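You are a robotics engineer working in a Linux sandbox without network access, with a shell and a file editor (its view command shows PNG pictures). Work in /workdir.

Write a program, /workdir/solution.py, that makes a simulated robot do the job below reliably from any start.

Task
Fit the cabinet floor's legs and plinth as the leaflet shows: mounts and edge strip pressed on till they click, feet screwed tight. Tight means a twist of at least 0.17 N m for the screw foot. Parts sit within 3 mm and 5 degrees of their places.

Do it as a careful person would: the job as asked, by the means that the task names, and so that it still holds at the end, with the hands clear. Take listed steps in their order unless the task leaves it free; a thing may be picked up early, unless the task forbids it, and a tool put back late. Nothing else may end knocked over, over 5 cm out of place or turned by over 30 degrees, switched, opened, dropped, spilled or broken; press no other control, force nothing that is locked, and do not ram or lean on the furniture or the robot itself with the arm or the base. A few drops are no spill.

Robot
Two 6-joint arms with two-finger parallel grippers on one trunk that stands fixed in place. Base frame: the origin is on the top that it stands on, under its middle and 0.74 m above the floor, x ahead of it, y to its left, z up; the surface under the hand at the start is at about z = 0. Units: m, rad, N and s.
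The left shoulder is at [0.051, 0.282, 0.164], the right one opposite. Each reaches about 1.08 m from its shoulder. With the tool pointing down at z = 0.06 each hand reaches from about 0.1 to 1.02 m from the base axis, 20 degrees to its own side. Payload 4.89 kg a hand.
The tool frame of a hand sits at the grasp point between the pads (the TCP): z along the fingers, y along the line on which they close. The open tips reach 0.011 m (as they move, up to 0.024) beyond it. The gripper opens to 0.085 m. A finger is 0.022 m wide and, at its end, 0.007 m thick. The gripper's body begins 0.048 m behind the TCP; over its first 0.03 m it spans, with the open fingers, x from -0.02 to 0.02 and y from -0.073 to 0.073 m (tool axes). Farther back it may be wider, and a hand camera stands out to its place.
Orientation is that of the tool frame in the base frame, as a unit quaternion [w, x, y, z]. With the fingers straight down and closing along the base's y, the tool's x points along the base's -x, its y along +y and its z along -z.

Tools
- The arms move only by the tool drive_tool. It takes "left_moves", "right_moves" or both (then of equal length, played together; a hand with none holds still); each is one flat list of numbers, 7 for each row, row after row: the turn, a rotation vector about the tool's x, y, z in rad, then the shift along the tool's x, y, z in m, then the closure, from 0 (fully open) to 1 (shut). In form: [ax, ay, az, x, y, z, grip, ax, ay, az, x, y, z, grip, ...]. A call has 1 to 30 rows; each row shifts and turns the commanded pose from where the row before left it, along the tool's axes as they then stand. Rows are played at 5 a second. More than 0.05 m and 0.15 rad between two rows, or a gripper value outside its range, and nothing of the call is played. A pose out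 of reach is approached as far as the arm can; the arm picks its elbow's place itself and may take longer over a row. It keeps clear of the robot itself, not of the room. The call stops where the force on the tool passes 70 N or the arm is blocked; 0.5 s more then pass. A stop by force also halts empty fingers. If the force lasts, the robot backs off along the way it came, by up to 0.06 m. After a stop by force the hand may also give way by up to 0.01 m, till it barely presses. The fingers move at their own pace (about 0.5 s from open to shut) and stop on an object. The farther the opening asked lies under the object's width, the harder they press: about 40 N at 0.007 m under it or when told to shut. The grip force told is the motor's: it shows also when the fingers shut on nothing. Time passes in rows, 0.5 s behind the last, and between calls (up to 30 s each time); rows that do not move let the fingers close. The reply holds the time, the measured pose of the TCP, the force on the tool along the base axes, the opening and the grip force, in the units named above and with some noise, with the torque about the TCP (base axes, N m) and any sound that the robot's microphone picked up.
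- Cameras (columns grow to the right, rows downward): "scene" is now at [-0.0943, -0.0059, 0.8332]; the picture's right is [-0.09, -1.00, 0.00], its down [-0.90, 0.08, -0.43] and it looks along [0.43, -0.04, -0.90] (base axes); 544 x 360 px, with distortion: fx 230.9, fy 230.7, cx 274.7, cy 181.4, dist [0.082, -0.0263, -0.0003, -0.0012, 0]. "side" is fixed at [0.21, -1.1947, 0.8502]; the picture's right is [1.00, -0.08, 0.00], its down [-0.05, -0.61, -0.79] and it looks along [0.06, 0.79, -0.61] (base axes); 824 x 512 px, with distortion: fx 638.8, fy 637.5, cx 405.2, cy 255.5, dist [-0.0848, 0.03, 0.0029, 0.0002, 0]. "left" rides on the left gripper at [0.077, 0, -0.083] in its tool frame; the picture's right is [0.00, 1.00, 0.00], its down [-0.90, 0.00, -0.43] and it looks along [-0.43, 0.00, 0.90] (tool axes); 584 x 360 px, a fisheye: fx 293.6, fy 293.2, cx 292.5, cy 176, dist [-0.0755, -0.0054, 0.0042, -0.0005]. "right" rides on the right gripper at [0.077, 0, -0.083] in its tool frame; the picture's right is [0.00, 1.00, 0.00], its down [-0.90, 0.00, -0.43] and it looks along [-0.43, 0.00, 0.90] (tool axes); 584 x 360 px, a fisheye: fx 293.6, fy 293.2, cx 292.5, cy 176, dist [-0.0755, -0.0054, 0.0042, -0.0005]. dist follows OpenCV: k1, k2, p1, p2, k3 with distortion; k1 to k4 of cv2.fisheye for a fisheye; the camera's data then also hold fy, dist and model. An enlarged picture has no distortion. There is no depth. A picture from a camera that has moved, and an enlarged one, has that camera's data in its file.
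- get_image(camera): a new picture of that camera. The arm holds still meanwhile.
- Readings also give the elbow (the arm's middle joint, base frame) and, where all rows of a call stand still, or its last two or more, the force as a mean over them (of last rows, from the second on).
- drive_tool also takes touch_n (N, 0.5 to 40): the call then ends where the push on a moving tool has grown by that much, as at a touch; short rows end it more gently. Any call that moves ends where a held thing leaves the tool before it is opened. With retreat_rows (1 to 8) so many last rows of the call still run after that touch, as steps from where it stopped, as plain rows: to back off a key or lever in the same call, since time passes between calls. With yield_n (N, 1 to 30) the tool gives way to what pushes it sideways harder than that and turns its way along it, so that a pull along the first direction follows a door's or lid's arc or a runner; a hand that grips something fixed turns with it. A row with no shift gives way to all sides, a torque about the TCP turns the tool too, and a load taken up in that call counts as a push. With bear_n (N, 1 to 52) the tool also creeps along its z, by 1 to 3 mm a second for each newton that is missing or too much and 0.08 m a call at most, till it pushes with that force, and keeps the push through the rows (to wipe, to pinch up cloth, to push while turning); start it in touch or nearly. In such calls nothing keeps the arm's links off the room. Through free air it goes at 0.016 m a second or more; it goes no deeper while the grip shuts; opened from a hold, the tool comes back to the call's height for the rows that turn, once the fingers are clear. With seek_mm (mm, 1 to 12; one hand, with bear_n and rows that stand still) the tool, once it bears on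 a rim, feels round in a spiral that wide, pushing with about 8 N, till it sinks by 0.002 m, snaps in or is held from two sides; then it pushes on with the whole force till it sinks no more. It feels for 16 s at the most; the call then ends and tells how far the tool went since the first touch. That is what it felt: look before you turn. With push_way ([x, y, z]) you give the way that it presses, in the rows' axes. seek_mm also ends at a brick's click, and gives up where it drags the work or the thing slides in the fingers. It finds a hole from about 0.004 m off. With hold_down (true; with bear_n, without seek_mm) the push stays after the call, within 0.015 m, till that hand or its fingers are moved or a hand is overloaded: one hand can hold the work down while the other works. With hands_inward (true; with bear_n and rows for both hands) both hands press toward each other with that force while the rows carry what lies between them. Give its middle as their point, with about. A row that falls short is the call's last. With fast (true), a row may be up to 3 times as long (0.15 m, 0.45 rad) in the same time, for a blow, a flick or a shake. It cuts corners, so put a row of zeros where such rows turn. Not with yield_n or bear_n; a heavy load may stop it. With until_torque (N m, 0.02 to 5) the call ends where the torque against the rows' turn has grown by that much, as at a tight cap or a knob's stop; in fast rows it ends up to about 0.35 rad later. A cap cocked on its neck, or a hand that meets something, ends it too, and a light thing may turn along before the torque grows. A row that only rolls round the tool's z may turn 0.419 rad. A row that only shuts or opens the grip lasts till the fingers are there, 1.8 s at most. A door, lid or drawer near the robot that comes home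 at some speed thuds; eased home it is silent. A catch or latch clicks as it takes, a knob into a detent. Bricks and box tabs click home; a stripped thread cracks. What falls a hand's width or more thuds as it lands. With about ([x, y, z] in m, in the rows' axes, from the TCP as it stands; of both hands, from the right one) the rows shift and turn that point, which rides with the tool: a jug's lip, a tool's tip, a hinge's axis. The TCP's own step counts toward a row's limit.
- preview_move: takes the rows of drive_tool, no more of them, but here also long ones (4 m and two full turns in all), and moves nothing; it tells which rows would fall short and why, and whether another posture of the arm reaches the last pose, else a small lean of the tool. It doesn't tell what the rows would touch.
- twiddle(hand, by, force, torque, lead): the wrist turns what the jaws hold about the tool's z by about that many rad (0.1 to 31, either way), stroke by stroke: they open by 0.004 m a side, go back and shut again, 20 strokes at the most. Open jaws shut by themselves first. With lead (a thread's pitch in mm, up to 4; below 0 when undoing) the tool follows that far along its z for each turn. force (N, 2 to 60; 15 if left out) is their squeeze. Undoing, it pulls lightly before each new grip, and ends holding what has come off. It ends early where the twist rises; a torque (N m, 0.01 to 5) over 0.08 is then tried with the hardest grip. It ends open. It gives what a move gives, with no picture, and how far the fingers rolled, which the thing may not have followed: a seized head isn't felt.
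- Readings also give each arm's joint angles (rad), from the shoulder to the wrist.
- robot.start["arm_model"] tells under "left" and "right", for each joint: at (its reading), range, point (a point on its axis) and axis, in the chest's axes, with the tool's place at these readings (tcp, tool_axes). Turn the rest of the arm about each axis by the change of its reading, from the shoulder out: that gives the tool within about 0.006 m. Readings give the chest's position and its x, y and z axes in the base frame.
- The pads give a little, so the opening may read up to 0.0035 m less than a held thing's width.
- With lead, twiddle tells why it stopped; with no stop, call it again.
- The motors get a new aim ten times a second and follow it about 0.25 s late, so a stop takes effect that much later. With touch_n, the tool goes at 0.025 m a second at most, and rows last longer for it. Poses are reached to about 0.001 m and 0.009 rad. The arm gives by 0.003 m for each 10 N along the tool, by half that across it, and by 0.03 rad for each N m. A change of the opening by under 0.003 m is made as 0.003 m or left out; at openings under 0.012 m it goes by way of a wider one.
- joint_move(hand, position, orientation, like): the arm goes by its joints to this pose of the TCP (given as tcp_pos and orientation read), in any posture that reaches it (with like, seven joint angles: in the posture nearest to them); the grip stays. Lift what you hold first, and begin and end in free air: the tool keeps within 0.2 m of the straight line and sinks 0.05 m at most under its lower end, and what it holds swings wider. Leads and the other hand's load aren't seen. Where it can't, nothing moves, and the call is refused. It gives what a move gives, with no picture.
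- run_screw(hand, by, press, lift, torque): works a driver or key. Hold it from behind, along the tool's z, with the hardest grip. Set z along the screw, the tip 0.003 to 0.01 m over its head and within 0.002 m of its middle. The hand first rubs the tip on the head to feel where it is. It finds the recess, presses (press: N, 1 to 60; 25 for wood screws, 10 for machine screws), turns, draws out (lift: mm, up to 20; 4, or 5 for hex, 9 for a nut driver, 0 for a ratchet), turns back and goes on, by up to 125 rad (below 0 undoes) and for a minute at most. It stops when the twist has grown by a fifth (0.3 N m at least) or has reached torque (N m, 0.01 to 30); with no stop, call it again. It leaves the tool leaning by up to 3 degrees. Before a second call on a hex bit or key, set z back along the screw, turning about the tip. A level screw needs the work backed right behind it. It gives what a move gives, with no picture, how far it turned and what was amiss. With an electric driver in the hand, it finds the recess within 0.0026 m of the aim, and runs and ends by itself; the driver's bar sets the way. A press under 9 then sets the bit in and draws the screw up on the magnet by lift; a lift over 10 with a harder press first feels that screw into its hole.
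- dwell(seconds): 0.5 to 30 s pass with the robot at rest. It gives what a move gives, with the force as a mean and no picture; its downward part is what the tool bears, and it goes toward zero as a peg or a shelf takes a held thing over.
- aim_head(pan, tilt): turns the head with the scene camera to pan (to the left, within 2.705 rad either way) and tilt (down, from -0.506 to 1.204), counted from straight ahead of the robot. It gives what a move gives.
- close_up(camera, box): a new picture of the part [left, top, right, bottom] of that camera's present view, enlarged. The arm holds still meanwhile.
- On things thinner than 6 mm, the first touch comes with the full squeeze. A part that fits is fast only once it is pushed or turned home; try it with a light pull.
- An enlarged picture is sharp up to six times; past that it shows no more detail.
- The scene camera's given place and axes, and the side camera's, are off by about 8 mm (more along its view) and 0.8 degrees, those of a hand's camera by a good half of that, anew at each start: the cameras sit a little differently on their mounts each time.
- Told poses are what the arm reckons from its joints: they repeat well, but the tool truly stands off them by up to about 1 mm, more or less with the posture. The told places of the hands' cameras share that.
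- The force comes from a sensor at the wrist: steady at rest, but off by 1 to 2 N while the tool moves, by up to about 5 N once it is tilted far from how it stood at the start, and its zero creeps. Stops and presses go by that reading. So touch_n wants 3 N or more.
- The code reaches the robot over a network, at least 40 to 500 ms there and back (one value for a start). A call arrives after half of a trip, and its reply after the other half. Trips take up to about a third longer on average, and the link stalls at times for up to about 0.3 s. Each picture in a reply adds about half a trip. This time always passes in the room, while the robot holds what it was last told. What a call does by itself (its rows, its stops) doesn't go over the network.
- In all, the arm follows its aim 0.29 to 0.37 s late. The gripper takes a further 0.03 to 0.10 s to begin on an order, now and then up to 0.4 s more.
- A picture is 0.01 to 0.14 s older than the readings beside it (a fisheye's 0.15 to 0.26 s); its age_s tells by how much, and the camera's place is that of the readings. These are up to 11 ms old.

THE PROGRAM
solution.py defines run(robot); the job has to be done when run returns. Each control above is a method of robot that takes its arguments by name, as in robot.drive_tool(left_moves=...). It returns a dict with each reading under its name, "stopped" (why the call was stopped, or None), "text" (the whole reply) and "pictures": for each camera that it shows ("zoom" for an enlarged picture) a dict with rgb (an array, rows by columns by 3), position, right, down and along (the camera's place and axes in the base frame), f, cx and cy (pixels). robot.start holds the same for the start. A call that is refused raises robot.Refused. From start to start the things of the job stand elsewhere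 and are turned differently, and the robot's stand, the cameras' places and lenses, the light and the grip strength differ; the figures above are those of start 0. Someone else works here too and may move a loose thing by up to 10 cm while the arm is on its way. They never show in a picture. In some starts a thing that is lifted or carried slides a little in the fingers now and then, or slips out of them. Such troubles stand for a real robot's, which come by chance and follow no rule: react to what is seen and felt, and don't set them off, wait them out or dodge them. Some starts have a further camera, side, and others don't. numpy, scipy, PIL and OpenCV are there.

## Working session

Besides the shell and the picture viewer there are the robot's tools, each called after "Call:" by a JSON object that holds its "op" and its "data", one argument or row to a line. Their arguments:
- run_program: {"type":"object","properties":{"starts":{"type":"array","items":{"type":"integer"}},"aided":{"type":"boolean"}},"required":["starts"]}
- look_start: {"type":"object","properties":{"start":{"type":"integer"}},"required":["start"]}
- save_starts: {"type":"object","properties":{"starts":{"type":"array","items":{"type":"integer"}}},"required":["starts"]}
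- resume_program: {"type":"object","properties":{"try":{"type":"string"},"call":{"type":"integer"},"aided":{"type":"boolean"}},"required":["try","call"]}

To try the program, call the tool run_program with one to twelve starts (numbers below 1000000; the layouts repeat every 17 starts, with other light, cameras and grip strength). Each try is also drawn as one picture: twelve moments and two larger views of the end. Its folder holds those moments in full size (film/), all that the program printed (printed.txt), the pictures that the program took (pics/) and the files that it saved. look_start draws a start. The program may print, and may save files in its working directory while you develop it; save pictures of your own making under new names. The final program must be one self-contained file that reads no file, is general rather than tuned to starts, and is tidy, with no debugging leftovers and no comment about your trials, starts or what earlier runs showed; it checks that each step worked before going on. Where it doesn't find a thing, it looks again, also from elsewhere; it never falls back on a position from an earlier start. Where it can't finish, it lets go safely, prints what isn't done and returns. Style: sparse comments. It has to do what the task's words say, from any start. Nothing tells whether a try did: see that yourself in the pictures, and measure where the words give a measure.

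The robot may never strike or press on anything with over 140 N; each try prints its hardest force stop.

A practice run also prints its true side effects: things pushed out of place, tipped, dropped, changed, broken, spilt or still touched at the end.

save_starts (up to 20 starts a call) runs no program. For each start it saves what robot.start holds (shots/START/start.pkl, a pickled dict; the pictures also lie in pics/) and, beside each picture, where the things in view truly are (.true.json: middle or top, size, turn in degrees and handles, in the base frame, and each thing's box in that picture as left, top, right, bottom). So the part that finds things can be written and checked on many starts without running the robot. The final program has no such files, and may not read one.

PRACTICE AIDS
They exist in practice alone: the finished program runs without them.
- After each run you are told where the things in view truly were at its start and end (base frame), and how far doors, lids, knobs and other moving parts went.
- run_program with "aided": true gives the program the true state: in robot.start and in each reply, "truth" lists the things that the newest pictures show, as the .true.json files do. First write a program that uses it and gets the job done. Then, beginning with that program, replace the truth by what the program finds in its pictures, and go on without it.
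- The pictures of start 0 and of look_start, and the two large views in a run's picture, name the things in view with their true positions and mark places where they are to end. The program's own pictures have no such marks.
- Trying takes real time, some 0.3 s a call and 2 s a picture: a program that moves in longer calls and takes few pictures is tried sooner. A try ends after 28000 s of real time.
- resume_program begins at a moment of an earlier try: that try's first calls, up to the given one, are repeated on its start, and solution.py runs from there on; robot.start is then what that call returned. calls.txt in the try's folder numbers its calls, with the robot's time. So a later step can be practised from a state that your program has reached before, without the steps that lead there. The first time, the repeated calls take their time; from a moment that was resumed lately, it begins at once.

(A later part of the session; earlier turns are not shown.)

```bash
cd /workdir && cat src/d_kit.py src/e_view.py src/f_fit.py src/g_find.py
```

```text
# ---------------------------------------------------------------- the kit and its surroundings

class Kind:
    def __init__(self, name, colour, solids, period, count=1):
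        self.name, self.colour, self.solids, self.period, self.count = name, colour, solids, period, count
        self.corners = [s.corners() for s in solids]
        pts = np.vstack(self.corners)
        self.middle = (pts.min(0) + pts.max(0)) / 2
        self.radius = np.linalg.norm(pts - self.middle, axis=1).max()
        self.edges = np.vstack([s.edges(0.0015 if self.radius < 0.1 else 0.003) for s in solids])
        self.rests = [self.resting(np.eye(3))]
        self.stable = list(self.rests)

    def resting(self, R, level=0.0):
        """The pose, centred over the origin, in which the thing touches a level surface."""
        T = pose(R, -R @ self.middle)
        return moved(T, Z * (level - apply(T, np.vstack(self.corners))[:, 2].min()))

    def balls(self, T):
        """Small balls over the thing's surface, for checking the way while it is carried."""
        pts = self.edges[:, 0]
        pts = pts[np.unique(np.floor(pts / 0.012 + 0.5), axis=0, return_index=True)[1]]
        return np.column_stack([apply(T, pts), np.tile((0.0015, 0.001), (len(pts), 1))])


class Thing:
    def __init__(self, kind, T, score=0.0):
        self.kind, self.T, self.views, self.score = kind, T, [], score

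    def centre(self):
        return apply(self.T, self.kind.middle)

    def solids(self, grow=0.0):
        return [s.at(self.T, grow) for s in self.kind.solids]


def tipped(degrees, roll=0.0):
    return rot(X * math.radians(degrees)) @ rot(Z * math.radians(roll))


SEATS = [(x, y) for y in (-0.052, 0.052) for x in (-0.105, 0.105)]
HOLES = [(x + side, y) for x, y in SEATS for side in (-0.016, 0.016)]

PANEL = Kind("panel", "white", [box(0.15, 0.1, (-0.018, 0))], 2 * math.pi)
MOUNT = Kind("mount", "dark", [box(0.029, 0.021, (0, 0.0045), 0.008), cylinder(0.017, (0.0045, 0.05), bevel=(0, 0.001))]
             + [cylinder(0.005, (-0.011, 0), x, bevel=(0.0017, 0)) for x in (-0.016, 0.016)], math.pi, 4)
CLIP = Kind("clip", "red", [cylinder(0.022, (0, 0.022)), box(0.012, (-0.0486, -0.018), (0, 0.0035)),
                            box(0.012, (-0.0317, -0.028), (0, 0.03)), box(0.012, (-0.049, -0.0448), (0, 0.03))],
            2 * math.pi, 2)
FOOT = Kind("foot", "grey", [cylinder(0.0115, (0, 0.016), bevel=(0.002, 0)), cylinder(0.017, (0.016, 0.044)),
                             cylinder(0.0258, (0.044, 0.056))], 0, 4)
BOARD = Kind("board", "brown", [box(0.148, 0.006, (0, 0.078))], math.pi)
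STRIP = Kind("strip", "grey", [box(0.1515, 0.0095, (0, 0.015))], math.pi)
BLOCK = Kind("block", "wood", [box(0.079, 0.079, (0, 0.024))], math.pi / 2, 2)
CARTON = Kind("carton", "grey", [box(0.055, 0.04, (0, 0.06))], math.pi)
LEAFLET = Kind("leaflet", "grey", [box(0.21, 0.002, (0, 0.297)).at(pose(tipped(-27), (0, -0.095, 0.001))),
                                   box(0.21, 0.0965, (0, 0.004))], 2 * math.pi)
STAND = [box(0.108, 0.021, (-0.008, 0.02))]
PROP = [box(0.21, (0.02, 0.1), (0, 0.22)), box(0.21, (-0.035, 0.1), (0, 0.11))]

# The ways in which each thing may lie, the usual ones first.
PANEL.rests = [PANEL.resting(np.eye(3), 0.003)]
BOARD.rests = [BOARD.resting(np.eye(3), 0.008)]
FOOT.rests += [FOOT.resting(tipped(72)), FOOT.resting(tipped(180))]
MOUNT.rests = [MOUNT.resting(tipped(95)), MOUNT.resting(tipped(0), 0.013), MOUNT.resting(tipped(32)),
               MOUNT.resting(tipped(105, 90)), MOUNT.resting(tipped(180)), MOUNT.resting(tipped(90), 0.011)]
CLIP.rests += [CLIP.resting(tipped(172)), CLIP.resting(tipped(90) @ rot(Z * 1.37)), CLIP.resting(tipped(90) @ rot(Z * -1.37))]
MOUNT.stable, FOOT.stable = [MOUNT.rests[0], MOUNT.rests[2]], FOOT.rests


def panel_edges():
    """The top's rim, seen from behind or against the brown front, and the holes."""
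    rim = PANEL.edges[(PANEL.edges[:, 0, 2] > -1e-6)]
    rim[rim[:, 0, 1] < -0.0999, 1] = -Z
    way = ring(1, 0, 16)
    return np.vstack([rim] + [np.stack([0.0056 * way + (x, y, 0), 0 * way - Z, 0 * way + Z, -way, np.cross(Z, way)], 1)
                              for x, y in HOLES])


PANEL.edges = panel_edges()
BLOCK.edges = BLOCK.edges[BLOCK.edges[:, 0, 2] > 0.0239]
BLOCK.edges[:, 1:3] = Z, -Z


# ---------------------------------------------------------------- pictures

def above(value, level, soft):
    return np.clip(0.5 + (value - level) / (2 * soft), 0, 1)


# Each rule takes brightness, redness and yellowness as log ratios, with the bare bench at zero.
COLOURS = {
    "bench": lambda l, a, b: above(-np.abs(a), -0.08, 0.02) * above(-np.abs(b), -0.1, 0.02),
    "dark": lambda l, a, b: above(-1.22 * np.exp(l) - a - b, -0.58, 0.08) * above(a - b, -0.12, 0.05),
    "grey": lambda l, a, b: above(-b - 0.05 * l, 0.1, 0.035) * above(a - b, -0.08, 0.04) * above(l, -1.2, 0.2),
    "white": lambda l, a, b: above(l, -0.12, 0.12) * above(-a - b, 0.15, 0.06),
    "red": lambda l, a, b: above(a, 0.22, 0.07) * above(a - b, 0.14, 0.04),
    "brown": lambda l, a, b: above(a - b, 0.07, 0.03) * above(a, -0.02, 0.03) * above(-a, -0.28 + 0.08 * l, 0.06),
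    "wood": lambda l, a, b: above(l, 0.06, 0.06) * above(b, -0.09, 0.04),
    "blue": lambda l, a, b: above(-b, 0.42, 0.08),
}


class Eye:
    """How a hand's camera really sits, relative to where it is said to be."""

    def __init__(self):
        self.T, self.tone = np.eye(4), np.array([5.24, 0.13, 0.23])


class View:
    """A picture with its camera's place; the robot's own body is masked out."""

    def __init__(self, picture, eye, robot=()):
        u, _, vt = np.linalg.svd(np.column_stack([picture["right"], picture["down"], picture["along"]]))
        self.told, self.eye, self.maps = pose(u @ vt, picture["position"]), eye, {}
        self.focal = np.array([picture["f"], picture.get("fy", picture["f"])])
        self.centre = np.array([picture["cx"], picture["cy"]])
        self.bend = picture["dist"] if picture.get("model") == "fisheye" else None
        self.rgb = cv2.GaussianBlur(np.asarray(picture["rgb"], np.float32), (0, 0), 0.7)
        self.robot = robot
        self.mask()
        r, g, b = cv2.split(np.log(self.rgb + 4))
        self.shades = np.dstack([g, r - g, g - b])
        some = self.shades[2::4, 2::4]
        bench = (np.abs(some - (5.1, 0.14, 0.27)) < (0.7, 0.09, 0.14)).all(2)
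        if bench.mean() > 0.04 and self.bend is not None:
            eye.tone = np.median(some[bench], 0)
        self.shades -= eye.tone.astype(np.float32)
        spread = lambda m: cv2.GaussianBlur(m.astype(np.float32), (0, 0), self.focal[0] / 28)
        self.shades[..., 0] -= cv2.resize(spread(some[..., 0] * bench) / (spread(bench) + 0.02), g.shape[::-1])

    @property
    def T(self):
        return self.told @ self.eye.T

    def project(self, pts):
        T = self.T
        c = (pts - T[:3, 3]) @ T[:3, :3]
        if self.bend is None:
            return c[..., :2] / np.maximum(c[..., 2:], 1e-3) * self.focal + self.centre
        r = np.hypot(c[..., 0], c[..., 1]) + 1e-12
        t = np.minimum(np.arctan2(r, c[..., 2]), 1.6)
        return c[..., :2] * (t * np.polyval([*self.bend[::-1], 1], t * t) / r)[..., None] * self.focal + self.centre

    def mask(self):
        self.open = np.zeros(self.rgb.shape[:2], np.float32)
        cv2.circle(self.open, np.int32(self.centre), int(0.95 * self.focal[0]) if self.bend is not None else 2000, 1, -1)
        self.open[:2] = self.open[-2:] = self.open[:, :2] = self.open[:, -2:] = 0
        for s in self.robot:
            beads = apply(s.T, np.outer(np.linspace(-1, 1, 1 + math.ceil(4 * s.half[2] / s.grow)), s.half))
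            way = beads - self.T[:3, 3]
            far = np.linalg.norm(way, axis=1)
            for uv, d, ahead in zip(self.project(beads), far, way @ self.T[:3, 2]):
                if ahead > 0.2 * d and d > 1.2 * s.grow:
                    cv2.circle(self.open, np.int32(uv.round()), int(self.focal[0] * math.asin(s.grow / d) + 4), 0, -1)

    def colour(self, name):
        if name not in self.maps:
            self.maps[name] = COLOURS[name](*cv2.split(self.shades)).astype(np.float32)
        return self.maps[name]


def sample(image, uv):
    uv = np.asarray(uv, np.float32)
    out = cv2.remap(image, uv.reshape(len(uv), -1, 2), None, cv2.INTER_LINEAR)
    return out.reshape(uv.shape[:-1] + image.shape[2:])


RAY = 0.003 + 0.3 * np.linspace(0, 1, 36) ** 2.2


def hidden(pts, camera, solids, steps=RAY):
    """Whether a solid lies on the line of sight to each point."""
    if not len(pts) or not solids:
        return np.zeros(len(pts), bool)
    way = camera - pts
    steps = np.minimum(steps, np.linalg.norm(way, axis=1, keepdims=True))
    return (gaps(solids, pts[:, None] + unit(way)[:, None] * steps[..., None], most=1e-4) < 0).any(1)


# ---------------------------------------------------------------- fitting a shape to the edges in pictures

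def outline(thing, view, others):
    """The visible points of a thing's outline, with the outward way of each in the picture."""
    camera, e = view.T[:3, 3], thing.kind.edges
    facing = np.einsum("ijk,ik->ij", e[:, 1:3], apply(inv(thing.T), camera) - e[:, 0]) > 0
    e = e[facing[:, 0] != facing[:, 1]] @ thing.T[:3, :3].T
    pts = e[:, 0] + thing.T[:3, 3]
    if len(pts):
        uv = view.project(pts)
        keep = np.unique(np.floor(uv / 3) @ (1, 4096), return_index=True)[1]
        keep = keep[sample(view.open, uv[keep]) > 0.99]
        e, pts = e[keep], pts[keep]
    out = unit(np.cross(camera - pts, e[:, 4]))
    out *= np.sign((out * e[:, 3]).sum(1))[:, None]
    keep = ~hidden(pts, camera, others)
    if len(thing.kind.solids) > 1:
        keep &= ~hidden(pts + 0.0012 * out, camera, thing.solids(), np.arange(-0.06, 0.06, 0.003))
    pts, along, out = pts[keep], unit(e[keep, 4]), out[keep]
    uv = view.project(pts)
    normal = unit((view.project(pts + 1e-4 * along) - uv)[:, ::-1] * (1, -1))
    return pts, normal * np.sign(((view.project(pts + 1e-4 * out) - uv) * normal).sum(1))[:, None]


def find_edges(view, pts, normal, colour, reach):
    """Offset, in pixels along each normal, of the best step out of the colour; NaN where there is none."""
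    reach = np.clip(reach * view.focal[0] / np.linalg.norm(pts - view.T[:3, 3], axis=1, keepdims=True), 2.5, 30)
    s = np.arange(-int(reach.max()) - 4, int(reach.max()) + 5)
    uv = view.project(pts)[:, None] + normal[:, None] * s[:, None]
    step = np.linalg.norm(np.gradient(sample(view.rgb, uv), axis=1), axis=2)
    inside, clear = sample(view.colour(colour), uv), sample(view.open, uv)
    before, after = (np.roll(inside, 2 * k, 1) + np.roll(inside, 3 * k, 1) for k in (1, -1))
    peak = (step >= np.roll(step, 1, 1)) & (step > np.roll(step, -1, 1)) & (np.abs(s) <= reach) & (clear > 0.99)
    score = peak * np.sqrt(step) * before / 2 * (1 - 0.35 * after) * np.exp(-0.7 * (s / reach) ** 2)
    i, j = np.arange(len(pts)), np.clip(score.argmax(1), 1, len(s) - 2)
    a, b, c = step[i, j - 1], step[i, j], step[i, j + 1]
    return np.where((score[i, j] > 0.5) & (b > 2.5), s[j] + (a - c) / np.minimum(2 * (a - 2 * b + c), -1e-6), np.nan), reach[:, 0]


def fit(things, views, others, spread, reach=0.008, axes=np.eye(3), eyes=()):
    """Moves the things as one body onto their edges. spread is the doubt beforehand: three turns and three
    shifts in the given axes. Any eyes are calibrated as well. Returns, for each view, the points that were
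    looked for and those that were found."""
    first = 6 + 6 * len(eyes)
    doubt = np.r_[spread, [0.01, 0.01, 0.01, 0.005, 0.005, 0.005] * len(eyes), [0.0004, 0.0004, 0.0004, 0.4] * len(views)]
    x, counts = np.zeros(len(doubt)), np.zeros((len(views), 2))
    for stage, span in enumerate(reach * np.array([1, 0.7, 0.4, 0.2, 0.1, 0.1])):
        rows, misses, scales, weights, owner = [], [], [], [], []
        pivot = things[0].centre()
        counts[:] = 0
        for k, view in enumerate(views):
            for thing in things:
                pts, normal = outline(thing, view, others + [s for t in things if t is not thing for s in t.solids()])
                if len(pts) < 3:
                    continue
                slope = np.column_stack([((view.project(pts + 1e-5 * d) - view.project(pts)) * normal).sum(1) * 1e5
                                         for d in np.eye(3)])
                miss, pixels = find_edges(view, pts, normal, thing.kind.colour, span)
                J = np.zeros((len(pts), len(x)))
                J[:, :6] = np.hstack([np.cross(pts - pivot, slope) @ axes, slope @ axes])
                if view.eye in eyes:
                    R, at = view.T[:3, :3], 6 + 6 * eyes.index(view.eye)
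                    J[:, at:at + 6] = -np.hstack([np.cross(pts - view.T[:3, 3], slope) @ R, slope @ R])
                J[:, first + 4 * k:][:, :4] = np.column_stack([slope, np.full(len(pts), thing is things[0])])
                ok = ~np.isnan(miss)
                counts[k, 0] += len(pts)
                rows.append(J[ok])
                misses.append((miss - J[:, first:] @ x[first:])[ok])
                scales.append(np.maximum(0.25 * pixels[ok], 0.6))
                weights.append(np.full(ok.sum(), 4 * min(1, 40 / len(pts))))
                owner.append(np.full(ok.sum(), k))
        if not rows:
            break
        J, miss, scale, weight, owner = map(np.concatenate, (rows, misses, scales, weights, owner))
        step = np.zeros(len(x))
        for _ in range(5):
            w = weight * (0.6 / scale) ** 2 / (1 + ((miss - J @ step) / scale) ** 2)
            step = np.linalg.solve(J.T @ (J * w[:, None]) + np.diag(doubt ** -2), J.T @ (w * miss) - x / doubt ** 2)
        x += step
        counts[:, 1] = np.bincount(owner, np.abs(miss - J @ step) < 1.2, len(views))
        change = shift(*pivot) @ pose(rot(axes @ step[:3]), axes @ step[3:6]) @ shift(*-pivot)
        for thing in things:
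            thing.T = change @ thing.T
        for eye, d in zip(eyes, step[6:first].reshape(-1, 6)):
            eye.T = eye.T @ pose(rot(d[:3]), d[3:])
    return counts


def support(counts):
    return counts[:, 1].sum() / (counts[:, 0].sum() + 5)


# ---------------------------------------------------------------- finding things by their silhouettes

def level_grid(centre, cell, half):
    x, y = np.meshgrid(*(np.arange(-n, n + 1) * cell for n in half))
    return np.add(centre, np.dstack([x, y, 0 * x]))


def find_bench(views):
    """The rectangle of the plane z = 0 that holds the most bench and the least of anything else."""
    grid = level_grid((0.35, 0, 0), 0.01, (65, 100)).reshape(-1, 3)
    seen = shown = 0
    for view in views:
        uv = view.project(grid)
        clear = sample(view.open, uv)
        seen, shown = seen + clear, shown + clear * sample(view.colour("bench"), uv)
    votes, options = (shown - 0.35 * seen) / np.maximum(seen, 1), []
    for angle in np.radians(np.arange(-44, 46, 2)):
        cells = np.int32((grid @ rot(Z * angle))[:, :2] / 0.01 + 150.5)
        table = np.bincount(cells @ (300, 1), votes, 300 * 300).reshape(300, 300)
        spans = [(0, 300), (120, 180)]
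        for axis in 0, 1, 0, 1:
            total = np.r_[0, np.cumsum(np.moveaxis(table, axis, 0)[:, slice(*spans[1 - axis])].sum(1))]
            end = (total - np.minimum.accumulate(total)).argmax()
            spans[axis] = end - total[end::-1].argmin(), end
        options.append((table[slice(*spans[0]), slice(*spans[1])].sum(), angle, (np.array(spans) - 150.5) * 0.01))
    _, angle, (x, y) = max(options, key=lambda o: o[0])
    return box(x + (0.01, -0.01), y + (0.01, -0.01), 1).at(spin(angle))


class Layers:
    """What the views show of one colour, laid on a level grid through the height of a kind of thing."""

    def __init__(self, kind, views, bench, known, centre, span):
        self.kind, self.cell = kind, min(0.001 + kind.radius / 50, 0.006) * (2 if np.max(span) > 0.3 else 1)
        self.centre = np.array([*centre[:2], apply(kind.rests[0], kind.middle)[2]])
        self.half, self.span = int((1.4 * kind.radius + 0.012) / self.cell), np.int32(np.broadcast_to(span, 2) / self.cell)
        grid = level_grid(self.centre, self.cell, self.span + self.half)
        known = [t for t in known if t.kind is not BLOCK and (t.kind is not PANEL or kind.colour not in ("dark", "red"))]
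        self.layers = []
        for view in views:
            camera, uv = view.T[:3, 3], view.project(grid)
            far, height = np.linalg.norm(grid - camera, axis=2), camera[2] - self.centre[2]
            weight = sample(view.open, uv) * above(height / far, 0.5, 0.1) * 0.4 / far
            if height > self.centre[2] + 0.05 and weight.max() > 0.1:
                weight *= bench.distance(camera + (grid - camera) * camera[2] / height) < 0
                for things, grow in (known, 0.002), ([t for t in known if t.kind in (LEAFLET, CARTON)], 0.015):
                    weight *= cv2.dilate(self.shadow(things, camera, far.shape), None, iterations=math.ceil(grow / self.cell)) == 0
                weight = np.float32(weight)
                self.layers.append((camera, weight, weight * sample(view.colour(kind.colour), uv)))
        self.layers = sorted(self.layers, key=lambda layer: -layer[1].sum())[:4 if np.max(span) < 0.3 else None]

    def shadow(self, things, camera, shape):
        mask = np.zeros(shape, np.uint8)
        for thing in things:
            for pts in thing.kind.corners:
                p = apply(thing.T, pts) - camera
                p = camera + p * ((self.centre[2] - camera[2]) / np.minimum(p[:, 2:], -0.03))
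                p = (p - self.centre)[:, :2] / self.cell + (shape[1] // 2, shape[0] // 2)
                cv2.fillConvexPoly(mask, cv2.convexHull(np.int32(p * 16)), 1, cv2.LINE_8, 4)
        return mask

    def merge(self):
        weight, shown = (sum(layer[k] for layer in self.layers) for k in (1, 2))
        seen = np.minimum(weight / 0.5, 1)
        self.layers = [(self.centre + 100 * Z, seen, seen * (shown / (weight + 1e-6)) ** 2)]

    def overlap(self, T):
        """For each shift of the pose over the grid, how well the silhouettes cover the colour, from 0 to 1."""
        thing, size = Thing(self.kind, moved(T, self.centre * (1, 1, 0))), 2 * self.half + 1
        both = either = least = 0
        for camera, weight, shown in self.layers:
            mask = np.float32(self.shadow([thing], camera, (size, size)))
            rim = cv2.dilate(mask, None, iterations=int((0.008 + self.kind.radius / 20) / self.cell))
            mask = (mask + cv2.erode(mask, None)) / 2
            both = both + cv2.matchTemplate(shown, mask, cv2.TM_CCORR)
            either = either + cv2.matchTemplate(weight, mask, cv2.TM_CCORR) + cv2.matchTemplate(shown, rim - mask, cv2.TM_CCORR)
            least += 0.6 * mask.sum() / len(self.layers)
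        return both / np.maximum(either, least + 1)

    def best(self, poses):
        """The score and pose of the best match among the poses and all their shifts."""
        scores = np.array([self.overlap(T) for T in poses])
        return self.pick(poses, scores)[:2]

    def pick(self, poses, scores):
        k, row, col = np.unravel_index(scores.argmax(), scores.shape)
        x, y = self.centre[:2] + ((col, row) - self.span) * self.cell
        return scores.max(), moved(poses[k], (x, y, 0)), row, col


def turned(kind, rest, arc):
    """The rest at headings so close that the thing's ends move by arc from one to the next."""
    period = kind.period if abs(rest[2, 2]) > 0.999 else 2 * math.pi
    n = max(1, round(period * kind.radius / arc))
    return [spin(period * k / n) @ rest for k in range(n)]


def spots(kind, views, bench, known, count):
    """Likely poses of a kind of thing anywhere on the bench, the best first."""
    layers = Layers(kind, views, bench, known, (0.36, 0), (0.46, 0.8))
    if not layers.layers:
        return []
    layers.merge()
    poses = turned(kind, kind.rests[0], 0.04 if kind.radius < 0.1 or kind is LEAFLET else 0.012)
    scores, out = np.array([layers.overlap(T) for T in poses]), []
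    while len(out) < count + 6:
        score, T, row, col = layers.pick(poses, scores)
        if score < 0.12:
            break
        out.append(T)
        n = int(min(1.1 * kind.radius, 0.1) / layers.cell)
        scores[:, max(0, row - n):row + n, max(0, col - n):col + n] = 0
    return out


def facing_views(thing, views, most=5):
    ways = [view.T[:3, 3] - thing.centre() for view in views]
    near = sorted(range(len(views)), key=lambda k: np.linalg.norm(ways[k]))
    return [views[k] for k in near if unit(ways[k])[2] > 0.4][:most + 3]


def refine(thing, views, bench, known):
    """The thing as fitted to the views, with a score from 0 to 1; it keeps its tilt unless it clearly lies askew."""
    fits = []
    for tilt, lift in [(0.008, 0.0008)] + [(0.15, 0.004)] * (thing.kind in (MOUNT, CLIP, FOOT, STRIP)):
        seen = Thing(thing.kind, thing.T)
        seen.views = views
        counts = fit([seen], views, [s for t in known for s in t.solids()], [tilt, tilt, 0.2, 0.005, 0.005, lift], 0.006)
        layers = Layers(thing.kind, views, bench, known, seen.centre(), 0)
        if counts.any() and layers.layers:
            seen.score = 0.6 * layers.best([moved(seen.T, seen.centre() * (-1, -1, 0))])[0] + 0.4 * support(counts)
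        fits.append(seen)
        if seen.score > 0.85:
            break
    return max(fits, key=lambda t: t.score + 0.04 * (t is fits[0]))


def identify(kind, views, bench, known, T):
    """The thing that best explains the pictures near a likely pose."""
    look = lambda T, span: Layers(kind, views, bench, known, apply(T, kind.middle), span)
    layers = look(T, 0.012 + kind.radius / 5)
    if not layers.layers:
        return Thing(kind, T)
    if kind.radius < 0.05:
        below = [t.T[2, 3] + t.kind.corners[0][:, 2].max() for t in known if t.kind in (PANEL, BLOCK)
                 and t.solids()[0].distance(layers.centre * (1, 1, 0) + 0.01 * Z) < 0]
        rests = kind.rests + [moved(rest, Z * level) for level in below[:1] for rest in kind.rests[:5]]
        trials = sorted((layers.best(turned(kind, rest, 0.012)) for rest in rests), key=lambda t: -t[0])
        trials = [t for t in trials[:3] if t[0] > trials[0][0] - 0.12]
    else:
        for step in (0.15, 0.05, 0.02) if kind is LEAFLET else (0.04, 0.015):
            ends = (0, math.pi) if step > 0.1 else (0,)
            trials = [layers.best([spin(yaw_of(T) + k * step + end) @ kind.rests[0] for k in range(-3, 4) for end in ends])]
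            T = trials[0][1]
            layers = look(T, 0.03)
    things = [Thing(kind, T, score) for score, T in trials]
    if kind not in (LEAFLET, CARTON):
        things = [refine(t, facing_views(t, views), bench, known) if t.score > 0.3 else t for t in things]
    return max(things, key=lambda t: t.score)


def find(kind, views, bench, known, count):
    """Up to count things of a kind that are not among the known ones."""
    found = []
    for T in spots(kind, views, bench, known, count):
        sure = [t for t in found if t.score > 0.76]
        if len(sure) >= count:
            break
        thing = identify(kind, views, bench, known + sure, T)
        rivals = [t for t in found if np.linalg.norm(thing.centre() - t.centre()) < min(0.8 * kind.radius, 0.1)]
        if thing.score > max([0.3] + [t.score for t in rivals]):
            found = [t for t in found if t not in rivals] + [thing]
    return sorted(found, key=lambda t: -t.score)[:count + 1]
```

```bash
cd /workdir && cat src/h_robot.py src/i_survey.py
```

```text
# ---------------------------------------------------------------- moving the hands

class Setback(Exception):
    """A step went wrong; the job can go on after a fresh look."""


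class NoWay(Setback):
    pass


GIVE = np.array([0.00015, 0.00015, 0.0003])
POST = [capsule((0, 0, 0), (-0.1, 0, 0.85), 0.048), capsule((0, 0, 0), (0, 0, 0.06), 0.058)]
ROOM = POST + [box(3, 3, (-1, 0)), box((-1, -0.38), 3, (0, 2))]


class Hand(Arm):
    def __init__(self, side, robot, state):
        super().__init__(side, state)
        self.side, self.robot, self.state = side, robot, state
        self.eye, self.opening = Eye(), FULL_GAP
        self.load = self.hold = self.other = self.exit = None
        self.tare = np.zeros((2, 3))
        self.camera = inv(self.T) @ View(state["pictures"][side], self.eye).told

    def reading(self, name):
        return np.array(self.state[f"{self.side}_{name}"], float)

    @property
    def T(self):
        return pose(Rotation.from_quat(np.roll(self.reading("orientation"), -1)).as_matrix(), self.reading("tcp_pos"))

    @property
    def q(self):
        return np.delete(self.reading("joint angles"), 2)

    @property
    def gap(self):
        return float(self.reading("finger_gap"))

    def balls(self):
        if self.load:
            return np.vstack([hand_balls(self.gap), self.load.kind.balls(self.hold)])
        return hand_balls(self.opening)

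    def occupied(self, q):
        """The solids of the arm and of what it holds."""
        return self.body(q) + ([s.at(self.tool(q) @ self.hold) for s in self.load.kind.solids] if self.load else [])

    def base(self):
        return [capsule(self.shoulder * (1, 1, 0.1), self.shoulder + 0.012 * Z, 0.076)]

    def listen(self, reply):
        """Counts the parts that are home: each snaps or clicks as it takes and pops as it comes loose."""
        words = re.findall(r"[a-z]+", str(reply.get("heard") or ""))
        self.state["home"] += words.count("snap") + words.count("click") - words.count("pop")
        return reply

    def rows(self, steps, **options):
        """Plays turns and shifts in the tool's axes; returns why they were cut short, if they were."""
        grip = float(np.clip(1 - self.opening / FULL_GAP, 0, 1))
        for first in range(0, len(steps), 30):
            moves = [float(v) for step in steps[first:first + 30] for v in (*step, grip)]
            reply = self.listen(self.robot.drive_tool(**{self.side + "_moves": moves}, **options))
            self.state.update(reply)
            if self.load:
                self.load.T = self.T @ self.hold
            if reply["stopped"]:
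                return reply["stopped"]
        return None

    def play(self, poses, rest=0, **options):
        steps = [inv(a) @ b for a, b in zip([self.T] + poses, poses)]
        return self.rows([(*rotvec(s[:3, :3]), *s[:3, 3]) for s in steps] + [np.zeros(6)] * rest, **options)

    def follow(self, poses, rest=2):
        stopped = self.play(poses, rest)
        if stopped:
            raise Setback(f"the {self.side} arm was held up ({stopped})")

    def move(self, T, step=0.03, rest=2):
        self.follow(line(self.T, T, step, 0.12), rest)

    def feel(self, T, force=5, step=0.004):
        """Goes straight toward a pose and tells whether something was touched on the way."""
        return bool(self.play(line(self.T, T, step, 0.05), touch_n=force))

    def roll(self, angle, step=0.41, rest=0, **options):
        n = math.ceil(abs(angle) / step)
        return self.rows([(0, 0, angle / max(n, 1), 0, 0, 0)] * n + [np.zeros(6)] * rest, **options)

    def grip(self, opening, rows=1):
        self.opening = min(opening, FULL_GAP)
        self.rows([np.zeros(6)] * rows)

    def leave(self):
        """Backs out of a tight place."""
        way_out, self.exit = self.exit, None
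        self.follow(line(self.T, way_out, 0.02, 0.12))

    def dropped(self):
        return self.gap < self.opening + 0.002

    def press(self, force, way, **options):
        way = [float(v) for v in self.T[:3, :3].T @ way]
        return self.rows([np.zeros(6)] * 5, bear_n=force, push_way=way, **options)

    def zero(self):
        self.tare = np.array([self.reading("force"), self.reading("torque")])

    def twist(self):
        """The torque against a roll of the tool."""
        return (self.tare[1] - self.reading("torque")) @ self.T[:3, 2]

    def relax(self):
        """Takes back the arm's spring, so that the hand stays where it is but no longer pushes."""
        for _ in range(3):
            push = self.T[:3, :3].T @ (self.reading("force") - self.tare[0])
            if np.linalg.norm(push) < 3:
                break
            self.rows([(0, 0, 0, *push * GIVE / 2)] * 2 + [np.zeros(6)] * 2)

    def shape(self, own):
        """Capsules that cover the arm in a picture, its own camera's or the other's."""
        T, links = self.links(self.q)
        balls = [b for b in hand_balls(self.gap) if b[0] < 0.04 or not own] if own or self.load else ROUGH_HAND
        return ([capsule(a[0], b[0], 0.85 * r) for a, b, r in links[:6 if own else None]]
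                + [capsule(self.shoulder * (1, 1, 0.05), self.shoulder, 0.07)]
                + [Solid(self.T @ shift(*b[:3]), (0, 0, 0), grow=b[3]) for b in balls])

    def picture(self):
        for _ in range(3):
            reply = self.listen(self.robot.get_image(camera=self.side))
            view = View(reply["pictures"][self.side], self.eye, POST + self.shape(True) + self.other.shape(False))
            dist, angle = apart(view.told, self.T @ self.camera)
            if dist < 0.001 and angle < 0.006:
                break
            self.rows([np.zeros(6)] * 2)
        return view


def look_turns():
    ways = [-Z] + [math.sin(lean) * heading(k * math.pi / 4) - math.cos(lean) * Z for lean in (0.42, 0.8) for k in range(8)]
    return np.array([frame(way, np.cross(way, X + 0.1 * Y)) @ rot(Z * k * math.pi / 4) for way in ways for k in range(8)])


LOOK_TURNS = look_turns()


class Rig:
    """Both arms among the things on the bench."""

    def __init__(self, robot):
        self.state = dict(robot.start, home=0)
        self.hands = [Hand(side, robot, self.state) for side in ("left", "right")]
        self.hands[0].other, self.hands[1].other = self.hands[::-1]
        self.things, self.fixtures, self.views = [], [], []

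    def solids(self, hand, but=()):
        things = [t for t in self.things if t not in but and t is not hand.load]
        return ROOM + self.fixtures + hand.other.base() + [s for t in things for s in t.solids()]

    def blockers(self, but=()):
        return [s for t in self.things if t not in but for s in t.solids()]

    def drive(self, hand, q):
        if np.abs(q - hand.q).max() < 0.01:
            return True
        path = hand.route(hand.q, q, self.solids(hand) + hand.other.occupied(hand.other.q), hand.balls())
        if path:
            hand.follow(hand.trace(path))
        return bool(path)

    def make_room(self, hand, postures, may_stay=True):
        """Parks the other arm clear of these postures."""
        other = hand.other
        if other.load:
            return hand.clearance(postures, other.occupied(other.q), hand.balls()).min() > 0.02
        taken = [s for q in postures for s in hand.occupied(q)]
        if may_stay and other.clearance(other.q, taken, other.balls())[0] > 0.025:
            return True
        parks = np.array([(turn, lift, bend, lift + bend, math.pi / 2, np.clip(other.q[5], -1.6, 1.6))
                          for lift, bend in ((-0.7, 1.75), (-0.3, 1.5)) for turn in np.arange(-1.8, 1.7, 0.3)])
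        parks = parks[(parks[:, 0] >= other.low[0])]
        parks = parks[other.clearance(parks, self.solids(other) + taken + hand.occupied(hand.q), other.balls()) > 0.025]
        effort = np.abs(parks[:, 0] - other.q[0]) + 0.7 * np.abs(parks[:, 0] + 0.5) + parks[:, 1]
        sweeps = other.q + (parks[:, None] - other.q) * np.linspace(0.2, 1, 9)[:, None]
        sweeps[..., 1:] = parks[:, None, 1:]
        blocked = other.clearance(sweeps.reshape(-1, 6), self.solids(other), other.balls()).reshape(-1, 9).min(1) < 0
        return any(self.drive(other, parks[k]) for k in np.argsort(effort + 10 * blocked)[:4])

    def travel(self, hand, q, later=()):
        between = [hand.q + (q - hand.q) * t for t in (0.3, 0.5, 0.7)]
        ready = self.make_room(hand, [q, *later, *between]) or self.make_room(hand, [q, *later])
        if not (ready and (self.drive(hand, q) or self.make_room(hand, [q, *later], False) and self.drive(hand, q))):
            raise NoWay(f"the {hand.side} arm found no free way")

    def vantages(self, hand, point, distance, solids, turns=LOOK_TURNS, lowest=0.55):
        """Free postures whose camera faces a point, with the camera's direction from the point."""
        T = np.tile(np.eye(4), (len(turns), 1, 1))
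        back = -turns @ CAMERA[:3, 2]
        T[:, :3, :3], T[:, :3, 3] = turns, point + distance * back - turns @ CAMERA[:3, 3]
        q = hand.solve(T)
        free = (hand.clearance(q, solids, hand.balls()) > 0.018) & (back[:, 2] > lowest)
        return q[free], back[free]

    def look(self, point, distance, hands=None, unlike=(), but=(), turns=LOOK_TURNS):
        """A picture of a point from the handiest free place, if possible not from where other views were taken."""
        options = []
        for hand in hands or self.hands:
            solids = self.solids(hand) + (hand.other.occupied(hand.other.q) if hand.other.load else [])
            for far in distance, distance + 0.08:
                for q, back in zip(*self.vantages(hand, point, far, solids, turns)):
                    near = min([angle_between(back, v.T[:3, 3] - point) for v in unlike], default=1)
                    effort = np.abs((q - hand.q) * (1, 1, 0.8, 0.6, 0.6, 0.5)).sum()
                    options.append((effort + 8 * (far - distance) + 8 * max(0.6 - near, 0) + 3 * (1 - back[2]), hand, q))
        tries = 0
        for _, hand, q in sorted(options, key=lambda o: o[0]):
            around = point + ring(0.02, 0.015, 4)
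            camera = (hand.tool(q) @ CAMERA)[:3, 3]
            screens = self.solids(hand, but) + hand.body(q, False)[:6] + hand.other.body(hand.other.q)[:99 if hand.other.load else 0]
            if hidden(around, camera, screens).sum() > 1:
                continue
            try:
                self.travel(hand, q)
                return self.note(hand.picture())
            except NoWay:
                tries += 1
                if tries > 2:
                    break
        return None

    def go(self, hand, T, later=()):
        postures = hand.solve([T, *later])
        if np.isnan(postures).any():
            raise NoWay(f"a pose is out of the {hand.side} arm's reach")
        self.travel(hand, postures[0], postures[1:])

    def note(self, view):
        self.views.append(view)
        return view


# ---------------------------------------------------------------- getting to know the bench

LOOSE = np.array([0.02, 0.02, 0.06, 0.006, 0.006, 0.0015])
SURE = 0.72


class Bench(Rig):
    def of(self, kind):
        return [t for t in self.things if t.kind is kind]

    def overview(self, hand, x, y, height=0.48):
        along = unit(-Z + 0.8 * (0.38 - x) * X * (x < 0.38))
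        q = hand.solve(pose(frame(along, np.cross(along, -Y)), (x, hand.sign * y, height)) @ inv(CAMERA))[0]
        if hand.clearance(q, self.solids(hand), hand.balls())[0] > 0.02:
            try:
                self.travel(hand, q)
                self.note(hand.picture())
            except NoWay:
                pass

    def missing(self, kind):
        return kind.count - len(self.of(kind))

    def gather(self, kind, least=SURE):
        """Adds the things of a kind that the recent views show; returns the doubtful ones."""
        found = find(kind, self.views, self.top, self.things, self.missing(kind)) if self.missing(kind) else []
        self.things += [t for t in found[:self.missing(kind)] if t.score > least]
        return [t for t in found if t.score <= least]

    def blind_spot(self, near, tried):
        """The place on the bench that the recent views show worst, by preference near a given one."""
        grid = level_grid((0.36, 0, 0.02), 0.04, (10, 20)).reshape(-1, 3)
        solids = self.blockers() + self.fixtures + POST + [s for hand in self.hands for s in hand.base()]
        grid = grid[(self.top.distance(grid) < -0.02) & (gaps(solids, grid) > -0.003)]
        seen = np.zeros(len(grid))
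        for view in self.views:
            far = np.linalg.norm(grid - view.T[:3, 3], axis=1)
            clear = sample(view.open, view.project(grid)) * ~hidden(grid + 0.01 * Z, view.T[:3, 3], solids)
            seen += clear * above((view.T[2, 3] - 0.02) / far, 0.6, 0.1) * np.minimum(0.4 / far, 1) ** 2
        want = np.maximum(1.2 - seen, 0.02) * np.exp(-np.linalg.norm(grid - near, axis=1) / 0.25)
        close = np.exp(-np.linalg.norm(grid[:, None] - np.vstack([grid, *tried]), axis=2) ** 2 / 0.08 ** 2)
        return grid[(close[:, :len(grid)] @ want / (1 + 5 * close[:, len(grid):].sum(1))).argmax()]

    def search(self, kind, near=(0.3, 0, 0), looks=12):
        """Looks about until all things of a kind are known."""
        tried = []
        for _ in range(looks):
            doubtful = self.gather(kind)
            if not self.missing(kind):
                return True
            places = [t.centre() for t in doubtful if t.score > 0.45
                      and sum(np.linalg.norm(t.centre() - p) < 0.04 for p in tried) < 2]
            tried.append(places[0] if places else self.blind_spot(near, tried))
            close = [v for v in self.views if np.linalg.norm(v.T[:3, 3] - tried[-1]) < 0.35]
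            self.look(tried[-1], (0.2 if places else 0.3) + kind.radius, unlike=close)
        self.gather(kind, SURE - 0.1)
        return not self.missing(kind)

    def survey(self):
        # Until the tall things are known, the hands stay high and the shoulders do not swing outward.
        self.fixtures = [box(2, 2, (0, 0.07)), box((0.42, 1), 0.6, (0, 0.28))]
        limits = [hand.low[0] for hand in self.hands]
        for hand in self.hands:
            hand.low[0] = min(hand.q[0] - 0.05, -0.3)
            hand.move(moved(hand.T, Z * max(0.38 - hand.T[2, 3], 0.02)), 0.045, 0)
        for places in ((0.43, 0.33), (0.25, 0.1)), ((0.55, 0.12), (0.36, 0.22, 0.6)), ((0.3, -0.05), (0.55, 0.4)):
            for hand in sorted(self.hands, key=lambda h: -h.sign * h.T[1, 3]):
                for place in places:
                    self.overview(hand, *place)
            self.top = find_bench(self.views)
            for kind in PANEL, BOARD, LEAFLET:
                self.gather(kind, 0.62)
            if len(self.things) == 3:
                break
        if not self.of(PANEL):
            raise Setback("the panel was not found")
        self.panel = self.of(PANEL)[0]
        self.face_front()
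        self.fixtures = [s.at(t.T) for kind, solids in ((BOARD, STAND), (LEAFLET, PROP)) for t in self.of(kind) for s in solids]
        self.fixtures.append(box(2, 2, (0, 0.07)))
        for hand, limit in zip(self.hands, limits):
            hand.low[0] = limit
        for hand in sorted(self.hands, key=lambda h: h.sign * h.T[1, 3]):
            self.circle_panel(hand)
            self.overview(hand, 0.6, 0.45, 0.45)
            self.overview(hand, 0.28, 0.64, 0.45)
        self.fixtures.pop()
        self.calibrate()
        for kind, least in (BLOCK, 0.55), (MOUNT, SURE), (STRIP, SURE), (CLIP, SURE), (FOOT, SURE), (CARTON, 0.5):
            self.gather(kind, least)
        for kind in BOARD, STRIP, MOUNT, CLIP, FOOT:
            self.search(kind, looks=4)

    def face_front(self):
        """Turns the panel's frame so that the printed arrow points along its -y."""
        arrow = level_grid((0, -0.032, 0), 0.004, (3, 4)).reshape(-1, 3)
        blue = [sum((sample(v.colour("blue"), uv) * sample(v.open, uv)).sum()
                    for v in self.views for uv in [v.project(apply(self.panel.T, arrow * side))]) for side in (1, -1)]
        if blue[1] > blue[0]:
            self.panel.T = self.panel.T @ spin(math.pi)

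    def circle_panel(self, hand):
        """Pictures of the panel with the wrist rolled and leaning, which show how the camera sits."""
        centre = self.panel.T[:3, 3]
        places = [centre + (x, y, z) for z in (0.19, 0.24, 0.3) for x, y in ((0, 0), (0.05, 0), (0.05, -0.06 * hand.sign))]
        postures = np.repeat(hand.solve([pose(frame(-Z, Y), p) for p in places])[:, None], 15, 1)
        postures[..., 5] = np.linspace(-2.1, 2.1, 15)
        free = hand.clearance(postures.reshape(-1, 6), self.solids(hand), hand.balls()).reshape(-1, 15).min(1) > 0.015
        if free.any():
            postures = postures[free][0][::1 if hand.q[5] < 0 else -1]
            self.travel(hand, postures[0], postures[3::3])
            self.note(hand.picture())
            for _ in range(2):
                hand.roll((postures[0] - postures[7])[5] * hand.sign, rest=2)
                self.note(hand.picture())
        leaning = LOOK_TURNS[LOOK_TURNS[:, 2, 2] > -0.8]
        for _ in range(1 if free.any() else 3):
            self.look(centre + 0.06 * Z, 0.22, [hand], self.views[-2:], turns=leaning)

    def calibrate(self):
        eyes = [hand.eye for hand in self.hands]
        for reach in 0.014, 0.004:
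            fit([self.panel], self.views, self.blockers([self.panel]), LOOSE, reach, eyes=eyes)
            for view in self.views:
                view.mask()
        self.top = find_bench(self.views)
        for board in self.of(BOARD):
            fit([board], facing_views(board, self.views), self.blockers([board]), LOOSE)
```

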